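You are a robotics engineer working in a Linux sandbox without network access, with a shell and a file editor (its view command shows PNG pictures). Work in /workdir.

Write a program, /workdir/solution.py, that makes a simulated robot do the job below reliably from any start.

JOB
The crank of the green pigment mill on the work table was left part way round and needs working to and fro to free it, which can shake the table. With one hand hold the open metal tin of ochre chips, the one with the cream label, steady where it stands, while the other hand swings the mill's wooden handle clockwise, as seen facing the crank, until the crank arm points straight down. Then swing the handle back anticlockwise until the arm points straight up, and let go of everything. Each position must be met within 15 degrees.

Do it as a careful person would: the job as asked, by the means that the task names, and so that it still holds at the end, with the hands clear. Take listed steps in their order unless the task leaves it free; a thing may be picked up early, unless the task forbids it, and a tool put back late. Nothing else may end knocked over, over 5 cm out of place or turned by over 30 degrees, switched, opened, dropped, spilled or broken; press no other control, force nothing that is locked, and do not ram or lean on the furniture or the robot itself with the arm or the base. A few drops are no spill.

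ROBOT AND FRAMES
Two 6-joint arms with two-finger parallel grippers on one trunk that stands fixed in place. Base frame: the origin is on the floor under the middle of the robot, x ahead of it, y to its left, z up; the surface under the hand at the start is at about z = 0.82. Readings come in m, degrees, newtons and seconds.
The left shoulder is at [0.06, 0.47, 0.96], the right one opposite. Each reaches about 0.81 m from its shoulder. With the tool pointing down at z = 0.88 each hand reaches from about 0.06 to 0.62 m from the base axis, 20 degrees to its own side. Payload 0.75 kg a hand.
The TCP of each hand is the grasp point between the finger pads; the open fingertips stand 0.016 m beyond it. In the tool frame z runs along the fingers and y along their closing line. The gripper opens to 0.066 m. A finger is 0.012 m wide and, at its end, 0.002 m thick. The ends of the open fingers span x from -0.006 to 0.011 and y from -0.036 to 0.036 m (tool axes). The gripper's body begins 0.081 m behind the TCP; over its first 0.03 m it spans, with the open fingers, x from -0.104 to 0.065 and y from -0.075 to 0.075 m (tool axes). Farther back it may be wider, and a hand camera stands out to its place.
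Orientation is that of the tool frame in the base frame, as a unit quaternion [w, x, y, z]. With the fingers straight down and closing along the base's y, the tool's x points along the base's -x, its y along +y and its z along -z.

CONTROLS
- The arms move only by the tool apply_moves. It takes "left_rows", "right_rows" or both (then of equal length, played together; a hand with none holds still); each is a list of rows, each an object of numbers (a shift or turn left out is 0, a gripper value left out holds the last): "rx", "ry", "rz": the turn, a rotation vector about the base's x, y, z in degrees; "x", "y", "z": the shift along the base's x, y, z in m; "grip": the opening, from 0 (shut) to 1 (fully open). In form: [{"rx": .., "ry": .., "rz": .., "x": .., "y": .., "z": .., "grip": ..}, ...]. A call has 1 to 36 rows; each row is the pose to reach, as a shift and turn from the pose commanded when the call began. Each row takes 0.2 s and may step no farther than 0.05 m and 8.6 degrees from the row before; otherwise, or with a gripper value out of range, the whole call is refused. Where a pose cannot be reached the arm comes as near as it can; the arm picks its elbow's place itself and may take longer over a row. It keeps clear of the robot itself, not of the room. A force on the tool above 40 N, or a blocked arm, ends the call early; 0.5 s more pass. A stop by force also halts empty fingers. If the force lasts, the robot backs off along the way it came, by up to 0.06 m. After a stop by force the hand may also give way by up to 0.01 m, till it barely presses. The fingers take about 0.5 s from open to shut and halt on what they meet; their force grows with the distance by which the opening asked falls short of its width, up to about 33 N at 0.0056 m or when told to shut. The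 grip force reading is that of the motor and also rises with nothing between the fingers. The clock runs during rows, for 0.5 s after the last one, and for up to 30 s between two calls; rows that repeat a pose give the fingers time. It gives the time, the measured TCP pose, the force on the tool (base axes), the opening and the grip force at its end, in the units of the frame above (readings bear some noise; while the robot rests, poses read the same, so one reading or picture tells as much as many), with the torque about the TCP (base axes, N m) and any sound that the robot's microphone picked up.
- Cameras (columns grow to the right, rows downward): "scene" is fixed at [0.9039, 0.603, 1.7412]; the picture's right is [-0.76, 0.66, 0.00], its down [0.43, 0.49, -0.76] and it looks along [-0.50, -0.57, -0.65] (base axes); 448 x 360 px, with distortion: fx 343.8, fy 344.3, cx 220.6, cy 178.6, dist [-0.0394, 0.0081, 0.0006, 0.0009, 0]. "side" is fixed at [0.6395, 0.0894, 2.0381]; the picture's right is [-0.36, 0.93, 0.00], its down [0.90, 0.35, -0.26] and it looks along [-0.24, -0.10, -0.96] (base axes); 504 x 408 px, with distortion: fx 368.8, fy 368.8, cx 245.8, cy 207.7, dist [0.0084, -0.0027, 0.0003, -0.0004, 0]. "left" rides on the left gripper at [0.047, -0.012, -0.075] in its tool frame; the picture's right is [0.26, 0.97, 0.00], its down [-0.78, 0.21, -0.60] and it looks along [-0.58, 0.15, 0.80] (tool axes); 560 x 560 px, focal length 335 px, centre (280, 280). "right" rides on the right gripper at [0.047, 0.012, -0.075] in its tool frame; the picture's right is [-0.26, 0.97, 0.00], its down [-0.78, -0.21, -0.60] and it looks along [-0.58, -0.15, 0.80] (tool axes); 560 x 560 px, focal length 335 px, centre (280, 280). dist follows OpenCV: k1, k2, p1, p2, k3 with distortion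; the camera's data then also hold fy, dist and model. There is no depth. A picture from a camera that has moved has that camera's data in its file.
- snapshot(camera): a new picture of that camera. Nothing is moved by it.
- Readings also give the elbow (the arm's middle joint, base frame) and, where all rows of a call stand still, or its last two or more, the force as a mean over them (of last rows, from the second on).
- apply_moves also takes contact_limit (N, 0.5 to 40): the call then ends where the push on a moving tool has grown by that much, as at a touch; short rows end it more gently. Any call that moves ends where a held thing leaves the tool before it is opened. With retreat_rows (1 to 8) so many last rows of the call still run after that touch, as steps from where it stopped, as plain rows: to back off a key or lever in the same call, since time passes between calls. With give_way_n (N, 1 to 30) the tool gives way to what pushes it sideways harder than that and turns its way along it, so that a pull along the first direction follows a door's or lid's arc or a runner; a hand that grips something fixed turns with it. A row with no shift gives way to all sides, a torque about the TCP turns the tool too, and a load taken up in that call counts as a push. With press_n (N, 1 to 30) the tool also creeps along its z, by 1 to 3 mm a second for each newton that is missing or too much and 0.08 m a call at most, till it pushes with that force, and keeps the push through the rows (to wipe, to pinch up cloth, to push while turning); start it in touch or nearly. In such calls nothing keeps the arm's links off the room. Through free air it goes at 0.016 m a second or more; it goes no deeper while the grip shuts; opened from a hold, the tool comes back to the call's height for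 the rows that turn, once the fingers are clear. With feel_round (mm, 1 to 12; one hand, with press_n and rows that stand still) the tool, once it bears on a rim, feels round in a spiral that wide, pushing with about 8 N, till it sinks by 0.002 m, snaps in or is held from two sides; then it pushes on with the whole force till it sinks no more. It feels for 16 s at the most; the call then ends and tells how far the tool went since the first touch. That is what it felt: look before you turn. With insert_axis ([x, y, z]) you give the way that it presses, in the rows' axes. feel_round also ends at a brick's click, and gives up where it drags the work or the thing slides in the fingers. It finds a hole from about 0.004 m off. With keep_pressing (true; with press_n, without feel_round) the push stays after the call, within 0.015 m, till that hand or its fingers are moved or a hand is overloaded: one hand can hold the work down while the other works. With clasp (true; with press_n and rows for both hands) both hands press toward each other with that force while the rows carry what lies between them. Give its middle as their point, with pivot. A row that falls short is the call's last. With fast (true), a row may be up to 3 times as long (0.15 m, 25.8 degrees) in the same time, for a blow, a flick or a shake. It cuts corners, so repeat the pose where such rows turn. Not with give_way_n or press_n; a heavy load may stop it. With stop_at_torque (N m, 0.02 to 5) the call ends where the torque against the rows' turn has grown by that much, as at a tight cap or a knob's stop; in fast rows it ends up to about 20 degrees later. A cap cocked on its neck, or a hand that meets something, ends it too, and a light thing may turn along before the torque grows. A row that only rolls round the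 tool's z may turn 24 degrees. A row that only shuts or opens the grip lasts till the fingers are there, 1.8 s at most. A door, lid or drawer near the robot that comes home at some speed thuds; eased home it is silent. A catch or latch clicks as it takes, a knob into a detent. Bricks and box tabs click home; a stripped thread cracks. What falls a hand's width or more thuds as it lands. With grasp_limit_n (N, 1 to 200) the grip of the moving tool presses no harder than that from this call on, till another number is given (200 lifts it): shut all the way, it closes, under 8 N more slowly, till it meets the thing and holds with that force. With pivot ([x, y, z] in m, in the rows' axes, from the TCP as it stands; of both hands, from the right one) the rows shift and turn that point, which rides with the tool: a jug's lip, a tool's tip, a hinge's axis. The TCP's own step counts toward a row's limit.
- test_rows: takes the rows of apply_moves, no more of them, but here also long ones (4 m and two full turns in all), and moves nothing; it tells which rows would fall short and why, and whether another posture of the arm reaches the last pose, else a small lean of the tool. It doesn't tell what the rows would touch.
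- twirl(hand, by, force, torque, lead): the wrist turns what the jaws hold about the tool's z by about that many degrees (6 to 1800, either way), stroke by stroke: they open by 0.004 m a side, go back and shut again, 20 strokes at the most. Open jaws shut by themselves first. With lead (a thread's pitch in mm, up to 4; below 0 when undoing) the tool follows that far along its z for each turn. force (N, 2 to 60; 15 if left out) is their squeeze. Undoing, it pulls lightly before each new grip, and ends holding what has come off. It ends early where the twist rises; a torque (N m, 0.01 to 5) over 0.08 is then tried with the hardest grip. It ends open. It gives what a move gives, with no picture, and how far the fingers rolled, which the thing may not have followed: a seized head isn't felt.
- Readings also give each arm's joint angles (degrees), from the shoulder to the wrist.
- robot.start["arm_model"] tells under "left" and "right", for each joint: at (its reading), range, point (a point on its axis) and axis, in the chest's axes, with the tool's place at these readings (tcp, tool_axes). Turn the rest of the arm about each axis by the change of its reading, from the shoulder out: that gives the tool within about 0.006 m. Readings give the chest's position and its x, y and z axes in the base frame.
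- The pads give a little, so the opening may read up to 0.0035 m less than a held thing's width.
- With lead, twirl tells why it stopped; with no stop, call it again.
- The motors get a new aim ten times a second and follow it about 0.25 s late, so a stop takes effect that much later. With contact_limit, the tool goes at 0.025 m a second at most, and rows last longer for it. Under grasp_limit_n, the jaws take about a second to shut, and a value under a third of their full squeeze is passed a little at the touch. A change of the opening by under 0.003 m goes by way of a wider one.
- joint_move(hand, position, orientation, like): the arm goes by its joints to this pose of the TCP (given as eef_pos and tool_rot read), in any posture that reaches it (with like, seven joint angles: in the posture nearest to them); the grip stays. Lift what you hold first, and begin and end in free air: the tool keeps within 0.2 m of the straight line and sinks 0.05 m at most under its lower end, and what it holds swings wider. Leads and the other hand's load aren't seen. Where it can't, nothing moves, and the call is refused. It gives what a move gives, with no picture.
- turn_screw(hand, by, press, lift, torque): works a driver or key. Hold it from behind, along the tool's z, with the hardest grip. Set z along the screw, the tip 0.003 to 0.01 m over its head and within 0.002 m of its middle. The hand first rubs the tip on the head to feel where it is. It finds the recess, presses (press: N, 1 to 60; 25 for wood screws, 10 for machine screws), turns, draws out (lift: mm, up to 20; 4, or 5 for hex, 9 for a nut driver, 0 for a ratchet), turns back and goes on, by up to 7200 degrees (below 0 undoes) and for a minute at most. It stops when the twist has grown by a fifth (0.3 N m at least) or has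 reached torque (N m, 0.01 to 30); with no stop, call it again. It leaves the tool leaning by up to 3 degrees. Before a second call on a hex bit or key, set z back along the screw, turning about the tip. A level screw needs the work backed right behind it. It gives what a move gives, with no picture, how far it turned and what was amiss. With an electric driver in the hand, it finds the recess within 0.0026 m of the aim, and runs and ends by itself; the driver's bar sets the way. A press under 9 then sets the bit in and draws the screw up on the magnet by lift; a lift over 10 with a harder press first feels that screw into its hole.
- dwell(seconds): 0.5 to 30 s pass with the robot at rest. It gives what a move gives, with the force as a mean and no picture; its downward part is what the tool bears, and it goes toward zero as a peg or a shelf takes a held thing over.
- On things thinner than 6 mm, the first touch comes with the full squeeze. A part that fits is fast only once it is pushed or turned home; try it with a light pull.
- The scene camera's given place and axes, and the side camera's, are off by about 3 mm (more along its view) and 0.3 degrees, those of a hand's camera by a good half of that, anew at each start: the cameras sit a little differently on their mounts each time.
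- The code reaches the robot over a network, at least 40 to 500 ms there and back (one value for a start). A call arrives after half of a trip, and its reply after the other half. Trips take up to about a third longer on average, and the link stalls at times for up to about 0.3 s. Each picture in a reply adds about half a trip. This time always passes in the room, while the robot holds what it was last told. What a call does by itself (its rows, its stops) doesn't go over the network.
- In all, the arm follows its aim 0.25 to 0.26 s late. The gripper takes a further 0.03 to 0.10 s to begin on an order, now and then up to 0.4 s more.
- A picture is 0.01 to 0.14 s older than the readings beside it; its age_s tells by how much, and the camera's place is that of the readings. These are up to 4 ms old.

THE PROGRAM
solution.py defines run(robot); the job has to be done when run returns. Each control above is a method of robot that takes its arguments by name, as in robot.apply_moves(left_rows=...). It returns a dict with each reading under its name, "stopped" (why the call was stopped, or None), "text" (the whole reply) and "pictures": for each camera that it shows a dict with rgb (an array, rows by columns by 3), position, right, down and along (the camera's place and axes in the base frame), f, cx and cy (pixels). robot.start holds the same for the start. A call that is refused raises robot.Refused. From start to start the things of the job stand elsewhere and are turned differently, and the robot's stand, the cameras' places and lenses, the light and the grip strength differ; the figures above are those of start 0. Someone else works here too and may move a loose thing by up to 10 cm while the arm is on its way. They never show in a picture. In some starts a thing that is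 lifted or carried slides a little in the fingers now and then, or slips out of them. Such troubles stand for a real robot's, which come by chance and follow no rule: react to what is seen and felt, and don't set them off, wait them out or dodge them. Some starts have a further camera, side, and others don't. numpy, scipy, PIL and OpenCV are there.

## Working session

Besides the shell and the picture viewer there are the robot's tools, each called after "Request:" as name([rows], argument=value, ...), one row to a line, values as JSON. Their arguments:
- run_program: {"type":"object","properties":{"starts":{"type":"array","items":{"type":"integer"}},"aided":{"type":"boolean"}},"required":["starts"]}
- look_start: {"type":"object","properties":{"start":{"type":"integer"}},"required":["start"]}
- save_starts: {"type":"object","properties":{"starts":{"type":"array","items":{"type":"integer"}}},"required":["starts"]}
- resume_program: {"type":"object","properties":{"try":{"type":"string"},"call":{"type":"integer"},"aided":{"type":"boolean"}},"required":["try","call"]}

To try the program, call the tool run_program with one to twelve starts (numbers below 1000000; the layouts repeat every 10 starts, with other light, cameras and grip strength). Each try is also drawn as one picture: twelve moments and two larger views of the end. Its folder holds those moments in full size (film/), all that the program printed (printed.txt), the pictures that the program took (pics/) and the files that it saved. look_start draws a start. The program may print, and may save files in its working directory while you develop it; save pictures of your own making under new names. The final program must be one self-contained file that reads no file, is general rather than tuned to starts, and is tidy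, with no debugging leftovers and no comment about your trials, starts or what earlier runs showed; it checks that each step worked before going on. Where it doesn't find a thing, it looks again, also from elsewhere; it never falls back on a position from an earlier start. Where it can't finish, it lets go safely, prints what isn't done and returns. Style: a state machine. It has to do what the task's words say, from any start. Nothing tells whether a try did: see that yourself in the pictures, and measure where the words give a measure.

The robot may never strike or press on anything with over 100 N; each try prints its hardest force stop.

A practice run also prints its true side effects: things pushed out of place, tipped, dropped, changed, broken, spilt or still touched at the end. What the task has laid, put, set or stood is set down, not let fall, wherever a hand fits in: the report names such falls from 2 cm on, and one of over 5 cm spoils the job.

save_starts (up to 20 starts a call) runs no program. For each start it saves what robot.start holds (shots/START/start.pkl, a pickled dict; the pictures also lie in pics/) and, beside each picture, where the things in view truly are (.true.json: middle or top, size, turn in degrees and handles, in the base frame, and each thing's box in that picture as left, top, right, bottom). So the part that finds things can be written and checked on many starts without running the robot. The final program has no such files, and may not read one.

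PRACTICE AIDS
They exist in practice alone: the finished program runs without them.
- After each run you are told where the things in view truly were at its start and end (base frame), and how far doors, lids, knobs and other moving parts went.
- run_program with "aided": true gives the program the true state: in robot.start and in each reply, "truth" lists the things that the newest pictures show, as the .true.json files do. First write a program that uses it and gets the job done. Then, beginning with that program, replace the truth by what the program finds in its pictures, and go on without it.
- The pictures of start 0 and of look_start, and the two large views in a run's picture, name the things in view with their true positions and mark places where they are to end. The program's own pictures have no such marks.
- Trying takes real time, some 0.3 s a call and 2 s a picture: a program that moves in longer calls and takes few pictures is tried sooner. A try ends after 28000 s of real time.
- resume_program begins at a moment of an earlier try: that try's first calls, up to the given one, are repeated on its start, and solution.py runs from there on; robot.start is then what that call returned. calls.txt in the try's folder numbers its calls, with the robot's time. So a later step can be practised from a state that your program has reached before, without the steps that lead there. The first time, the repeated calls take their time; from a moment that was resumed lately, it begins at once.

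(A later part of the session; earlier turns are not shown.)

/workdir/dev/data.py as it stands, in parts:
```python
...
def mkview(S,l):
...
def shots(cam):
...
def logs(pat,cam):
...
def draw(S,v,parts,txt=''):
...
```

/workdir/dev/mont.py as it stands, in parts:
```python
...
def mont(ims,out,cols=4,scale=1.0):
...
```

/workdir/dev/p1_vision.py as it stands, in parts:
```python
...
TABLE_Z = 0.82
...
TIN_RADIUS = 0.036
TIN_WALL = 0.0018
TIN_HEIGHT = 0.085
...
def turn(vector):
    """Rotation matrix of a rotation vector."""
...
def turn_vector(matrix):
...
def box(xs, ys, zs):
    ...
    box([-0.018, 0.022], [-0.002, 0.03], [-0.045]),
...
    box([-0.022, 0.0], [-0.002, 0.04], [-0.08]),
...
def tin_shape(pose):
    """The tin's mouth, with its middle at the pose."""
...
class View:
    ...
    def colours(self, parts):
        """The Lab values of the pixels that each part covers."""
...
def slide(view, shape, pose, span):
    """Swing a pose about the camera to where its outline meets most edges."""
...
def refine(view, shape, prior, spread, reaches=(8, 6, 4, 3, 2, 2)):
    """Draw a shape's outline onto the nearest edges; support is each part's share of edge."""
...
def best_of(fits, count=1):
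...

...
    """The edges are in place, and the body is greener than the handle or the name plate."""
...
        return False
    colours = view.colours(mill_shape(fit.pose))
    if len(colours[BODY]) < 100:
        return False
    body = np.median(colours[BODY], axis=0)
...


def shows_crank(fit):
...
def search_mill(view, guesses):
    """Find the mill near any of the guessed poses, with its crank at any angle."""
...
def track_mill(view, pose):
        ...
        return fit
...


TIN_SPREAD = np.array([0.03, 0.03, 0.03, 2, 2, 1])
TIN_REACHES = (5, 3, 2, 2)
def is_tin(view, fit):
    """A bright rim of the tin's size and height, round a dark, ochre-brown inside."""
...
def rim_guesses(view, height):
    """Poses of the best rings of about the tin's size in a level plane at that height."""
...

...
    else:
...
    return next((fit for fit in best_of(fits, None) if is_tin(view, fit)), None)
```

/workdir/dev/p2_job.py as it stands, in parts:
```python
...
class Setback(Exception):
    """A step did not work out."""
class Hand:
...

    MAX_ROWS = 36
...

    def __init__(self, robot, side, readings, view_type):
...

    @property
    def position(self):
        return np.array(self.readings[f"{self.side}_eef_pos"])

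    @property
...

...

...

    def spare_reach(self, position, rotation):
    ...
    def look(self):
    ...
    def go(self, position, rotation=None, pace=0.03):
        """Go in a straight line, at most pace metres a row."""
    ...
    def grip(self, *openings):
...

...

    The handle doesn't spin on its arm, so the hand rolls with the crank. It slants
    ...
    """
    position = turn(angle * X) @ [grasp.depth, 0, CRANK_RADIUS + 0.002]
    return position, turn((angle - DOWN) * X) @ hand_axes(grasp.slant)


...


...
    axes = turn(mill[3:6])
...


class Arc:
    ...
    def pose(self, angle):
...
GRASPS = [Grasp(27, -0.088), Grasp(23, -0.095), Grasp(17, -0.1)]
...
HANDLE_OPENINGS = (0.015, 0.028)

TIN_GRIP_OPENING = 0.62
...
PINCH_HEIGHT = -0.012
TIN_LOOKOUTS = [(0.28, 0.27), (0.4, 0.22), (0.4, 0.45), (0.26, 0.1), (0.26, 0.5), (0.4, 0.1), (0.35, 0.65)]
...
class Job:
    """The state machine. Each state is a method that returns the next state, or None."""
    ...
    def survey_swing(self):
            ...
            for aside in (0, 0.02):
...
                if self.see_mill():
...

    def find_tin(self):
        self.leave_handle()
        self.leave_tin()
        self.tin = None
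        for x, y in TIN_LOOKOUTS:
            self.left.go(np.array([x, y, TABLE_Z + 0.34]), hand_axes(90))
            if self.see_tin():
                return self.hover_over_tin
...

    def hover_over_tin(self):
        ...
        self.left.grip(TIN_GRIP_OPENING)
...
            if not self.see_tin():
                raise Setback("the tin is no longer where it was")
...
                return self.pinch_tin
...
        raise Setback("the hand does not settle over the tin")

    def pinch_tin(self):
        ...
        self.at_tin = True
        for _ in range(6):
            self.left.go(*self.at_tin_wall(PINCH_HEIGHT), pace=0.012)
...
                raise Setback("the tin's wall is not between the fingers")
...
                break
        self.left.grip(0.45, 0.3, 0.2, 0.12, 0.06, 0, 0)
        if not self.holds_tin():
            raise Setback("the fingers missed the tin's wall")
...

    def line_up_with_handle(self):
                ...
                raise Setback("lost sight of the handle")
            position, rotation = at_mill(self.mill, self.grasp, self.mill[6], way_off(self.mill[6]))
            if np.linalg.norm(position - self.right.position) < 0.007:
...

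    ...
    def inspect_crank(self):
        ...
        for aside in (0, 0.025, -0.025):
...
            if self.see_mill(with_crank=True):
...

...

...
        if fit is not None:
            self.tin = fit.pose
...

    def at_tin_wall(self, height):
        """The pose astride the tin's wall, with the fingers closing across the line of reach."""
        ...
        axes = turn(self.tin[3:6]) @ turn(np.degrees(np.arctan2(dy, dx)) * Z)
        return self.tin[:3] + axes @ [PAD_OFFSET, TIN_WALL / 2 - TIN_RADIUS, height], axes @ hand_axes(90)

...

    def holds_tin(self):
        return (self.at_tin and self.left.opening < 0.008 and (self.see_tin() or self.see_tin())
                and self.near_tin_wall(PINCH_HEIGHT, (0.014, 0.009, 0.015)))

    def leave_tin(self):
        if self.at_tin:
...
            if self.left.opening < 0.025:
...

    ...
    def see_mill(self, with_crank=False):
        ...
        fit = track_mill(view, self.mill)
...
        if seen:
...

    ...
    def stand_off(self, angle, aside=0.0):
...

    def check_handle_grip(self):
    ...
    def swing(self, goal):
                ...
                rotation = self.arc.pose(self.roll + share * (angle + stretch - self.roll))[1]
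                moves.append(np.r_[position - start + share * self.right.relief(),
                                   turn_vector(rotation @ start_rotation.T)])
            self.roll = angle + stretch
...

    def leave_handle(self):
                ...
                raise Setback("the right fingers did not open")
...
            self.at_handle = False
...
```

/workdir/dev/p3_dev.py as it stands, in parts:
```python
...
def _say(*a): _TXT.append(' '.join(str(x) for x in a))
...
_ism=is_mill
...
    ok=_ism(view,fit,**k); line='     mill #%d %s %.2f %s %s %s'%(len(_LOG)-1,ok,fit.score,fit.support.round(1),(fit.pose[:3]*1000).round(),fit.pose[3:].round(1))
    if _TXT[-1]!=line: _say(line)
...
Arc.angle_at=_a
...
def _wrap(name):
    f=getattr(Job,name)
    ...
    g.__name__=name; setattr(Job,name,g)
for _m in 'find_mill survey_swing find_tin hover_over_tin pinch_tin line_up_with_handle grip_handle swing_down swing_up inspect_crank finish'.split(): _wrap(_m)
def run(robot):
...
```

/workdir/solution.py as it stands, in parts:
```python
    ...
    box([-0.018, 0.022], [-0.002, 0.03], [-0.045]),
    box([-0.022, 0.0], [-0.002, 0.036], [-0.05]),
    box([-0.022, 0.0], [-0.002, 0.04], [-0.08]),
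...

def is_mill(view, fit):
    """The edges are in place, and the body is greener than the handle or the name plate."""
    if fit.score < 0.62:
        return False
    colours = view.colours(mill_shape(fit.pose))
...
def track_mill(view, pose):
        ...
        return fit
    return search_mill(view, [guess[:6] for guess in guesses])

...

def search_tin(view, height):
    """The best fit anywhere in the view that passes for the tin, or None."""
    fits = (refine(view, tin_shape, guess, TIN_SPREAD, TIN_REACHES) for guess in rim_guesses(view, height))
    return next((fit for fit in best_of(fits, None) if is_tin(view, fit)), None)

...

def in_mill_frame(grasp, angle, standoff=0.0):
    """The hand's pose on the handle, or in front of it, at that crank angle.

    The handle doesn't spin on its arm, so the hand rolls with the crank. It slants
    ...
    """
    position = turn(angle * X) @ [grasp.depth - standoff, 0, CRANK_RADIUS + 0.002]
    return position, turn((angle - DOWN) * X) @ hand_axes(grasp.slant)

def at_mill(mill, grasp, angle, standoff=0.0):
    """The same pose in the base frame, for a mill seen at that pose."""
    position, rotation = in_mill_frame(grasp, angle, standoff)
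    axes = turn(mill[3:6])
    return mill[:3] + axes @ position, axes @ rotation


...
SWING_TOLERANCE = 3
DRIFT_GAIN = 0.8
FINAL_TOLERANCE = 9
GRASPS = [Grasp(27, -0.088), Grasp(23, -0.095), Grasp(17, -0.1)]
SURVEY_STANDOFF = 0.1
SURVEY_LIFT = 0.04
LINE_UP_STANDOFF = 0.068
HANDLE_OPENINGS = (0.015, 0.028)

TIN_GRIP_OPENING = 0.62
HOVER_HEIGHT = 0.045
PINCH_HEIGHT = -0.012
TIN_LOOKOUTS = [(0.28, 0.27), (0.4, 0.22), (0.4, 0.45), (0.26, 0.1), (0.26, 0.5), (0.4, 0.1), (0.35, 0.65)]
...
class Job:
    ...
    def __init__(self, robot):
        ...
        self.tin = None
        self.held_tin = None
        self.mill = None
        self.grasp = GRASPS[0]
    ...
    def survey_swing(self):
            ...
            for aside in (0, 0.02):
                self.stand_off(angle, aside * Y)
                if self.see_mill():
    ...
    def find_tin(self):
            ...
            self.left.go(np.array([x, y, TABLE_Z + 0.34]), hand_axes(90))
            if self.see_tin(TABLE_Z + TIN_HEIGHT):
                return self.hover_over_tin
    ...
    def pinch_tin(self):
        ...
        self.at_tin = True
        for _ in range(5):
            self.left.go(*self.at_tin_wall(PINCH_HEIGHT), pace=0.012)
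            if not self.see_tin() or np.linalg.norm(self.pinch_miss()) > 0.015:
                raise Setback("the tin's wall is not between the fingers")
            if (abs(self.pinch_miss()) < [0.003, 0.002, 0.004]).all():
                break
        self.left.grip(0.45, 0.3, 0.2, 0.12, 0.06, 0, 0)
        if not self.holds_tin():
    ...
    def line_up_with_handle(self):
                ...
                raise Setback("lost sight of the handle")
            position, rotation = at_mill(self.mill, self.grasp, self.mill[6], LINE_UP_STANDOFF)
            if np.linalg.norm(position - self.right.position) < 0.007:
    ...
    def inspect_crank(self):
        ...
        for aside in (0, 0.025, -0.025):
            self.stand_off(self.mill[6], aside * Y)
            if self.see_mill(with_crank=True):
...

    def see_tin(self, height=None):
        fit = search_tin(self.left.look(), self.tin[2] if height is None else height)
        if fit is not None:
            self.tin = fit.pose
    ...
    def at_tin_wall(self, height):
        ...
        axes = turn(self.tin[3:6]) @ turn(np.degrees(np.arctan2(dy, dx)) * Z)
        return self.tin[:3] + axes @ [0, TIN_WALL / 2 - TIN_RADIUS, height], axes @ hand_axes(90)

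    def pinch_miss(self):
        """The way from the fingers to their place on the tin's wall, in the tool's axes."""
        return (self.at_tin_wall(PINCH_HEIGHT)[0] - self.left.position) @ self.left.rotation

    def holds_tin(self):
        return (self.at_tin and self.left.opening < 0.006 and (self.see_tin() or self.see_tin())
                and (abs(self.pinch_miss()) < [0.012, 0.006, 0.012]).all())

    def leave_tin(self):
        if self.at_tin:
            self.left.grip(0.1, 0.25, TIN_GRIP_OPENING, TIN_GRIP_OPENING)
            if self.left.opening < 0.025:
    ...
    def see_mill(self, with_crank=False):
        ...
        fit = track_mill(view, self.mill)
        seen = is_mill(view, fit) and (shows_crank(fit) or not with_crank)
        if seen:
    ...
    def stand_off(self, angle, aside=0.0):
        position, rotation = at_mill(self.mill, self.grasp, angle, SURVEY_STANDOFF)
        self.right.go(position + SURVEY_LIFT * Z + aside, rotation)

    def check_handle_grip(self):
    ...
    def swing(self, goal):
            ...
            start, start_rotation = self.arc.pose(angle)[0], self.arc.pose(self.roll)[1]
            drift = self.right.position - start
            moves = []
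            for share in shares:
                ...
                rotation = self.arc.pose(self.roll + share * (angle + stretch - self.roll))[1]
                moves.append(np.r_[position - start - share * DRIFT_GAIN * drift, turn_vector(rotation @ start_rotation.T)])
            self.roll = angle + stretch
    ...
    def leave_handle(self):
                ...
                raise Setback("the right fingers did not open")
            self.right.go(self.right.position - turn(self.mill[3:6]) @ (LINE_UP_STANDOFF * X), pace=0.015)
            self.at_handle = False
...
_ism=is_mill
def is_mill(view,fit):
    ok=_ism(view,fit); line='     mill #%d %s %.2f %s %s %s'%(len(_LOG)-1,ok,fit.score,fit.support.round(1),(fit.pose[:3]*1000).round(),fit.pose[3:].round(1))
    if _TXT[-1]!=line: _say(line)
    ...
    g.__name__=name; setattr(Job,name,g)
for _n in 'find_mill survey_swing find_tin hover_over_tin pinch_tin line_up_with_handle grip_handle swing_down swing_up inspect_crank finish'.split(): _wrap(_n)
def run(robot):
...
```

View /workdir/pics/a.png

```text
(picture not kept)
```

```bash
cd /workdir/dev; cp p1_vision.py p1_v9.bak; cp p2_job.py p2_v9.bak; python - <<'E'
def rep(s,a,b):
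    assert s.count(a)==1,(s.count(a),a)
    return s.replace(a,b)
s=open('p1_vision.py').read()
s=rep(s,"box([-0.022, 0.0], [-0.002, 0.036], [-0.05]),","box([-0.022, 0.0], [-0.002, 0.046], [-0.043]),")
s=rep(s,'''def search_tin(view, height):
    """The best fit anywhere in the view that passes for the tin, or None."""
    fits = (refine(view, tin_shape, guess, TIN_SPREAD, TIN_REACHES) for guess in rim_guesses(view, height))
''','''def search_tin(view, last_seen):
    """The best fit that passes for the tin, near where it was or anywhere else, or None."""
    if last_seen is None:
        guesses = rim_guesses(view, TABLE_Z + TIN_HEIGHT)
    else:
        guesses = rim_guesses(view, last_seen[2]) + [
            slide(view, tin_shape, last_seen + np.r_[rise * Z, 0, 0, 0], 45).pose for rise in (0, 0.004)]
    fits = (refine(view, tin_shape, guess, TIN_SPREAD, TIN_REACHES) for guess in guesses)
''')
s=rep(s,'''def is_mill(view, fit):
    """The edges are in place, and the body is greener than the handle or the name plate."""
    if fit.score < 0.62:
''','''def is_mill(view, fit, least_score=0.62):
    """The edges are in place, and the body is greener than the handle or the name plate."""
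    if fit.score < least_score:
''')
s=rep(s,"    return search_mill(view, [guess[:6] for guess in guesses])","    return best_of([fit, search_mill(view, [guess[:6] for guess in guesses])])[0]")
open('p1_vision.py','w').write(s)

s=open('p2_job.py').read()
s=rep(s,"DRIFT_GAIN = 0.8\n","")
s=rep(s,"            drift = self.right.position - start\n","")
s=rep(s,"position - start - share * DRIFT_GAIN * drift, turn_vector(rotation @ start_rotation.T)])","position - start + share * self.right.relief(),\n                                   turn_vector(rotation @ start_rotation.T)])")
s=rep(s,'''    MAX_ROWS = 36
''','''    MAX_ROWS = 36
    FRICTION_N = 20
    YIELD_PER_N = 0.0002
''')
s=rep(s,'''    @property
    def force(self):
        return np.array(self.readings[f"{self.side}_wrist_force"])
''','''    def relief(self):
        """The shift that eases whatever force the joints' friction does not explain."""
        force = np.array(self.readings[f"{self.side}_wrist_force"])
        return self.YIELD_PER_N * force * (1 - self.FRICTION_N / max(np.linalg.norm(force), self.FRICTION_N))
''')
s=rep(s,'''def in_mill_frame(grasp, angle, standoff=0.0):
    """The hand's pose on the handle, or in front of it, at that crank angle.
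''','''def in_mill_frame(grasp, angle):
    """The hand's pose on the handle at that crank angle.
''')
s=rep(s,"[grasp.depth - standoff, 0,","[grasp.depth, 0,")
s=rep(s,'''def at_mill(mill, grasp, angle, standoff=0.0):
    """The same pose in the base frame, for a mill seen at that pose."""
    position, rotation = in_mill_frame(grasp, angle, standoff)
    axes = turn(mill[3:6])
    return mill[:3] + axes @ position, axes @ rotation
''','''def way_off(angle):
    """From the handle to the free place in front of it; from low down it also rises."""
    return turn(angle * X) @ [-0.068, 0, 0.035 * min(0, np.cos(np.radians(angle)))]


def at_mill(mill, grasp, angle, offset=0.0):
    """The hand's pose on the handle, or offset from it, for a mill seen at that pose."""
    position, rotation = in_mill_frame(grasp, angle)
    axes = turn(mill[3:6])
    return mill[:3] + axes @ (position + offset), axes @ rotation
''')
s=rep(s,'''SURVEY_STANDOFF = 0.1
SURVEY_LIFT = 0.04
LINE_UP_STANDOFF = 0.068
''','''SURVEY_OFFSET = np.array([-0.1, 0, 0.04])
''')
s=rep(s,"self.mill[6], LINE_UP_STANDOFF)","self.mill[6], way_off(self.mill[6]))")
s=rep(s,'''        position, rotation = at_mill(self.mill, self.grasp, angle, SURVEY_STANDOFF)
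        self.right.go(position + SURVEY_LIFT * Z + aside, rotation)
''','''        self.right.go(*at_mill(self.mill, self.grasp, angle, SURVEY_OFFSET + aside * Y))
''')
s=s.replace("self.stand_off(angle, aside * Y)","self.stand_off(angle, aside)").replace("self.stand_off(self.mill[6], aside * Y)","self.stand_off(self.mill[6], aside)")
s=rep(s,"self.right.go(self.right.position - turn(self.mill[3:6]) @ (LINE_UP_STANDOFF * X), pace=0.015)",
 "way = turn(self.mill[3:6]) @ way_off(self.mill[6]) + REVERSAL_SAG * Z\n            self.right.go(self.right.position + way, pace=0.015)")
s=rep(s,"HANDLE_OPENINGS =","REVERSAL_SAG = 0.012\nHANDLE_OPENINGS =")
s=rep(s,"seen = is_mill(view, fit) and (shows_crank(fit) or not with_crank)","seen = is_mill(view, fit) and shows_crank(fit) if with_crank else is_mill(view, fit, least_score=0.55)")
# tin
s=rep(s,"        self.held_tin = None\n","")
s=rep(s,'''        self.leave_tin()
        for x, y in TIN_LOOKOUTS:''','''        self.leave_tin()
        self.tin = None
        for x, y in TIN_LOOKOUTS:''')
s=rep(s,"self.see_tin(TABLE_Z + TIN_HEIGHT)","self.see_tin()")
s=rep(s,'''    def see_tin(self, height=None):
        fit = search_tin(self.left.look(), self.tin[2] if height is None else height)
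''','''    def see_tin(self):
        fit = search_tin(self.left.look(), self.tin)
''')
s=rep(s,'''        for _ in range(6):
            if not self.see_tin():
                raise Setback("the tin is no longer where it was")
            position, rotation = self.at_tin_wall(HOVER_HEIGHT)
            if np.linalg.norm(position - self.left.position) < 0.005:
                return self.pinch_tin
            self.left.go(position, rotation, pace=0.02)
''','''        for _ in range(7):
            if not self.see_tin():
                raise Setback("the tin is no longer where it was")
            if self.near_tin_wall(HOVER_HEIGHT, (0.007, 0.006, 0.012)):
                return self.pinch_tin
            self.left.go(*self.at_tin_wall(HOVER_HEIGHT), pace=0.02)
''')
s=rep(s,'''        for _ in range(5):
            self.left.go(*self.at_tin_wall(PINCH_HEIGHT), pace=0.012)
            if not self.see_tin() or np.linalg.norm(self.pinch_miss()) > 0.015:
                raise Setback("the tin's wall is not between the fingers")
            if (abs(self.pinch_miss()) < [0.003, 0.002, 0.004]).all():
                break
''','''        for _ in range(6):
            self.left.go(*self.at_tin_wall(PINCH_HEIGHT), pace=0.012)
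            if not (self.see_tin() and self.near_tin_wall(PINCH_HEIGHT, (0.018, 0.014, 0.04))):
                raise Setback("the tin's wall is not between the fingers")
            if self.near_tin_wall(PINCH_HEIGHT, (0.003, 0.002, 0.006)):
                break
''')
s=rep(s,"[0, TIN_WALL / 2 - TIN_RADIUS, height]","[PAD_OFFSET, TIN_WALL / 2 - TIN_RADIUS, height]")
s=rep(s,"HOVER_HEIGHT = 0.045\n","PAD_OFFSET = 0.003\nHOVER_HEIGHT = 0.05\n")
s=rep(s,'''    def pinch_miss(self):
        """The way from the fingers to their place on the tin's wall, in the tool's axes."""
        return (self.at_tin_wall(PINCH_HEIGHT)[0] - self.left.position) @ self.left.rotation
''','''    def near_tin_wall(self, height, limits):
        """Whether the hand is that near its pose at the wall, along each of the tool's axes."""
        miss = (self.at_tin_wall(height)[0] - self.left.position) @ self.left.rotation
        return (abs(miss) < limits).all()
''')
s=rep(s,"(abs(self.pinch_miss()) < [0.012, 0.006, 0.012]).all())","self.near_tin_wall(PINCH_HEIGHT, (0.014, 0.009, 0.015)))")
s=rep(s,"self.left.opening < 0.006","self.left.opening < 0.008")
s=rep(s,"self.left.grip(0.1, 0.25, TIN_GRIP_OPENING, TIN_GRIP_OPENING)","self.left.grip(TIN_GRIP_OPENING, TIN_GRIP_OPENING)")
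open('p2_job.py','w').write(s)
s=open('p3_dev.py').read()
s=rep(s,"def is_mill(view,fit):\n    ok=_ism(view,fit)","def is_mill(view,fit,**k):\n    ok=_ism(view,fit,**k)")
s=rep(s,"def _wrap(name):","""_ntw=Job.near_tin_wall
def _n(self,h,lim):
    ok=_ntw(self,h,lim); _say('     miss',(((self.at_tin_wall(h)[0]-self.left.position)@self.left.rotation)*1000).round(1),lim,ok); return ok
Job.near_tin_wall=_n
def _wrap(name):""").replace("for _n in","for _m in").replace("_wrap(_n)","_wrap(_m)")
open('p3_dev.py','w').write(s)
E
export OMP_NUM_THREADS=1; cat > t9.py <<'E'
import sys,numpy as np,cv2
import p1_vision as S
from data import *
from scipy.spatial.transform import Rotation
ims=[];last=None;run=None
for n,l in logs(sys.argv[1],'left'):
    v=mkview(S,l)
    if v.hand[2]>1.1: last=None
    f=S.search_tin(v,last)
    op=l['read']['left_opening']
    q=l['read']['left_tool_rot'];R=Rotation.from_quat([*q[1:],q[0]]).as_matrix()
    if f is not None: last=f.pose
    if op<0.01 or f is None or f.score<.7:
        print(n,op,None if f is None else ('%.2f'%f.score,((f.pose[:3]-v.hand)@R*1000).round(1),f.pose[3:5].round(1),np.median(v.colours(S.tin_shape(f.pose))[0],axis=0).round()))
        if n.split(':')[0]!=run:
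            run=n.split(':')[0]
            im=draw(S,v,None if f is None else S.tin_shape(f.pose),n)
            cs,_=cv2.findContours(v.fingers,cv2.RETR_LIST,cv2.CHAIN_APPROX_SIMPLE); cv2.drawContours(im,cs,-1,(0,255,0),1); ims.append(im)
mont(ims,'../pics/a.png',3 if len(ims)<7 else 4,0.7)
E
python t9.py '00[89]*'
```

```text
008_start4:10 0.0028 ('0.77', array([  2.1,  32.1, -17.7]), array([ 0.1, -0.7]), array([15.,  3., 10.], dtype=float32))
008_start4:14 0.0028 ('0.77', array([  2.1,  32.4, -17.3]), array([ 0.3, -1. ]), array([17.,  4., 11.], dtype=float32))
008_start4:16 0.0028 ('0.78', array([  1.9,  32.5, -17. ]), array([ 0.6, -1. ]), array([18.,  4., 11.], dtype=float32))
008_start9:10 0.0026 ('0.72', array([  4.5,  32.2, -19.2]), array([ 0.5, -1.6]), array([17.,  6., 13.], dtype=float32))
008_start9:11 0.0026 ('0.70', array([  4.5,  32.1, -19.6]), array([ 0.5, -1.8]), array([16.,  6., 12.], dtype=float32))
008_start9:15 0.0026 ('0.72', array([  4.6,  32.2, -19.4]), array([ 0.7, -1.9]), array([18.,  6., 13.], dtype=float32))
008_start9:18 0.0026 ('0.73', array([  4.7,  32.2, -19.5]), array([ 0.8, -2.1]), array([18.,  6., 13.], dtype=float32))
008_start9:19 0.0026 ('0.73', array([  4.6,  32.2, -19.6]), array([ 1. , -2.1]), array([18.,  6., 13.], dtype=float32))
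009_start1:11 0.003 ('0.81', array([  0.5,  34. , -13.3]), array([-1.3, -2.4]), array([18.,  3.,  9.], dtype=float32))
009_start1:15 0.003 ('0.81', array([  0.7,  33.8, -13.8]), array([-1.3, -2.5]), array([18.,  3.,  9.], dtype=float32))
009_start1:27 0.003 ('0.82', array([  0.6,  33.4, -13.8]), array([-1.5, -2.5]), array([17.,  3.,  9.], dtype=float32))
009_start1:34 0.003 ('0.81', array([  0.6,  33.5, -13.8]), array([-1.4, -2.4]), array([19.,  3.,  9.], dtype=float32))
009_start4:10 0.0026 ('0.77', array([  1.8,  32. , -18.4]), array([ 0.4, -0.8]), array([17.,  4., 11.], dtype=float32))
009_start4:14 0.0028 ('0.77', array([  1.7,  32.3, -17.9]), array([ 0.6, -1.1]), array([18.,  4., 11.], dtype=float32))
009_start4:23 0.0028 ('0.78', array([  1.7,  32.7, -17.5]), array([ 0.8, -1.3]), array([20.,  4., 12.], dtype=float32))
009_start4:29 0.0028 ('0.78', array([  1.6,  32.9, -17.1]), array([ 1. , -1.3]), array([19.,  4., 11.], dtype=float32))
009_start4:35 0.0028 ('0.78', array([  1.6,  33. , -17. ]), array([ 1.1, -1.4]), array([19.,  4., 11.], dtype=float32))
009_start6:20 0.0038 ('0.80', array([  3.5,  33.6, -16.7]), array([-1.9,  0.6]), array([17.,  4., 11.], dtype=float32))
009_start6:21 0.0038 ('0.80', array([  3.5,  33.6, -16.8]), array([-2. ,  0.6]), array([16.,  4., 11.], dtype=float32))
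009_start6:27 0.0032 ('0.72', array([  3.8,  32.7, -15.4]), array([-1.6,  1.4]), array([13.,  3., 10.], dtype=float32))
009_start6:28 0.0032 ('0.78', array([  3.6,  33.5, -14.8]), array([-0.2, -0.2]), array([14.,  3., 10.], dtype=float32))
009_start6:41 0.0023 ('0.83', array([  1.7,  33.4, -13.7]), array([-1.8,  0.5]), array([16.,  3., 10.], dtype=float32))
009_start6:42 0.0023 ('0.83', array([  1.6,  33.5, -13.5]), array([-1.6,  0.5]), array([15.,  3., 10.], dtype=float32))
009_start9:11 0.0026 ('0.70', array([  4.2,  31.7, -19.4]), array([ 0.4, -1.6]), array([18.,  7., 13.], dtype=float32))
009_start9:12 0.0026 ('0.71', array([  4.1,  32. , -19.1]), array([ 0.4, -1.6]), array([18.,  6., 13.], dtype=float32))
009_start9:17 0.0033 ('0.73', array([  2.7,  33.6, -18. ]), array([ 0.4, -1.7]), array([17.,  6., 13.], dtype=float32))
009_start9:21 0.0033 ('0.74', array([  2.6,  33.5, -18. ]), array([ 0.5, -1.6]), array([18.,  7., 14.], dtype=float32))
009_start9:22 0.0033 ('0.75', array([  2.7,  33.5, -18.1]), array([ 0.3, -1.5]), array([15.,  6., 12.], dtype=float32))
009_start9:33 0.0033 ('0.74', array([  2.8,  33.3, -18.4]), array([ 0. , -1.5]), array([16.,  6., 13.], dtype=float32))
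009_start9:34 0.0033 ('0.75', array([  2.8,  33. , -18.7]), array([-0.1, -1.4]), array([17.,  6., 13.], dtype=float32))
009_start9:47 0.0036 ('0.70', array([  3.1,  34.3, -16. ]), array([ 0.4, -1.6]), array([17.,  7., 14.], dtype=float32))
009_start9:48 0.0036 ('0.70', array([  3.1,  34.3, -16. ]), array([ 0.4, -1.7]), array([16.,  7., 13.], dtype=float32))
009_start9:52 0.0036 ('0.70', array([  3.1,  34.2, -16.1]), array([ 0.3, -1.6]), array([17.,  7., 14.], dtype=float32))
009_start9:53 0.0036 ('0.71', array([  3.1,  34.2, -16.1]), array([ 0.4, -1.7]), array([18.,  7., 14.], dtype=float32))
009_start9:59 0.004 ('0.72', array([  4.2,  33.8, -18.2]), array([ 0.8, -1.6]), array([15.,  7., 14.], dtype=float32))
009_start9:63 0.004 ('0.73', array([  4.3,  34.3, -18. ]), array([ 1.1, -1.6]), array([14.,  7., 13.], dtype=float32))
009_start9:64 0.004 ('0.74', array([  4.3,  34.4, -17.8]), array([ 1.7, -1.7]), array([15.,  7., 14.], dtype=float32))
```

View /workdir/pics/a.png

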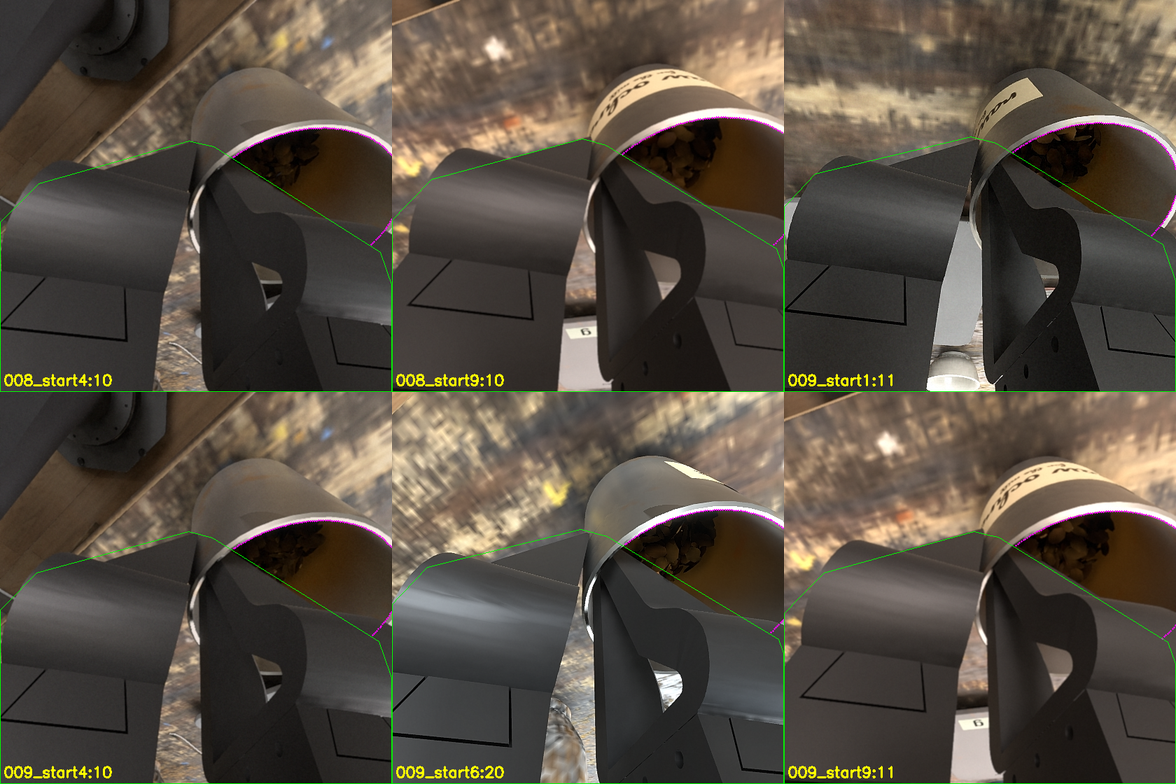

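```bash
cd /workdir/dev; export OMP_NUM_THREADS=1; sed -i 's/box(\[-0.022, 0.0\], \[-0.002, 0.046\], \[-0.043\]),/box([-0.024, 0.0], [-0.002, 0.044], [-0.036]),/' p1_vision.py; python t9.py '00[89]*' | cut -c1-60 | awk '{print $3}' | sort | uniq -c
cat > t10.py <<'E'
import sys,numpy as np,cv2,itertools
import p1_vision as S
from data import *
T=[];F=[]
for n,l in itertools.chain(shots('left'),logs('00[789]*','left')):
    v=mkview(S,l)
    if v.hand[2]<1.0: continue
    t=[t for t in l['read'].get('truth',[]) if t['name']=='ochre tin']
    fits=[S.refine(v,S.tin_shape,g,S.TIN_SPREAD,S.TIN_REACHES) for g in S.rim_guesses(v,0.905)]
    good=[f for f in fits if t and np.linalg.norm(f.pose[:2]-t[0]['centre'][:2])<0.05]
    bad=[f for f in fits if not any(f is g for g in good)]
    g=[f.score for f in good if S.is_tin(v,f)]
    if t: T.append((round(max(g or [0]),2),n))
    F+= [(round(f.score,2),bool(S.is_tin(v,f._replace(score=1))),n) for f in bad if f.score>0.4]
print(sorted(T)[:14]); print(sorted(F)[::-1][:10]); print([f for f in sorted(F)[::-1] if f[1]][:10])
E
python t10.py | sed 's/np.float64//g'
```

```text
      1 ('0.69',
      4 ('0.70',
      3 ('0.71',
      2 ('0.72',
      5 ('0.73',
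      5 ('0.74',
      1 ('0.76',
      4 ('0.77',
      3 ('0.78',
      1 ('0.79',
      4 ('0.80',
      1 ('0.81',
      3 ('0.83',
[(0, '14'), (0, '16'), (0, '17'), (0, '4'), (0, '6'), (0, '7'), ((0.74), '009_start6:6'), ((0.74), '12'), ((0.74), '2'), ((0.76), '009_start1:6'), ((0.78), '1'), ((0.78), '11'), ((0.78), '8'), ((0.81), '009_start4:7')]
[]
[]
```

```bash
cd /workdir/dev; cat p1_vision.py p2_job.py p3_dev.py > ../solution.py; python -c "import ast;ast.parse(open('../solution.py').read())"; cat > rep.py <<'E'
import sys,glob,re,numpy as np
for f in sorted(glob.glob(f'../runs/{sys.argv[1]}/trace.txt')):
    L=open(f).read().split('\n'); st=None; seq=[]; Fm=0; off=0; ops=[]; ms=[]; ts=[]; tt=[]; bad=0
    for l in L:
        if l.startswith('STATE'): st=l.split()[1]; seq.append([st,0])
        elif re.match(r'   [lr] t',l):
            seq[-1][1]+=1
            F=np.linalg.norm(eval(re.search(r'F (\[.*?\])',l)[1])); Fm=max(Fm,F)
            if st.startswith('swing'): ops.append(float(re.search(r'op (\S+)',l)[1]))
        elif 'angle' in l and 'off' in l: off=max(off,np.linalg.norm([float(x) for x in re.search(r'off \[(.*?)\]',l)[1].split()]))
        elif 'mill #' in l: ms.append(float(l.split()[3])); bad+='False' in l
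        elif 'tin #' in l: ts.append(0 if 'None' in l else float(l.split()[2]))
        elif 'true tin' in l: m=re.search(r'(\[.*?\]) (\S+) (\S+)',l); tt.append(eval(m[1])+[float(m[2]),float(m[3])])
    ab=lambda s:''.join(w[0] for w in s.split('_'))
    print(f.split('/')[2],' '.join(f'{ab(s)}{n}' for s,n in seq),'| F %.0f off %.1f op %s mill %.2f (%d) tin %.2f'%(Fm,off,min(ops or [0]),min(ms),bad,min(ts or [0])),'tilt',max([t[4] for t in tt] or [None]))
E
```

```text
(no output)
```

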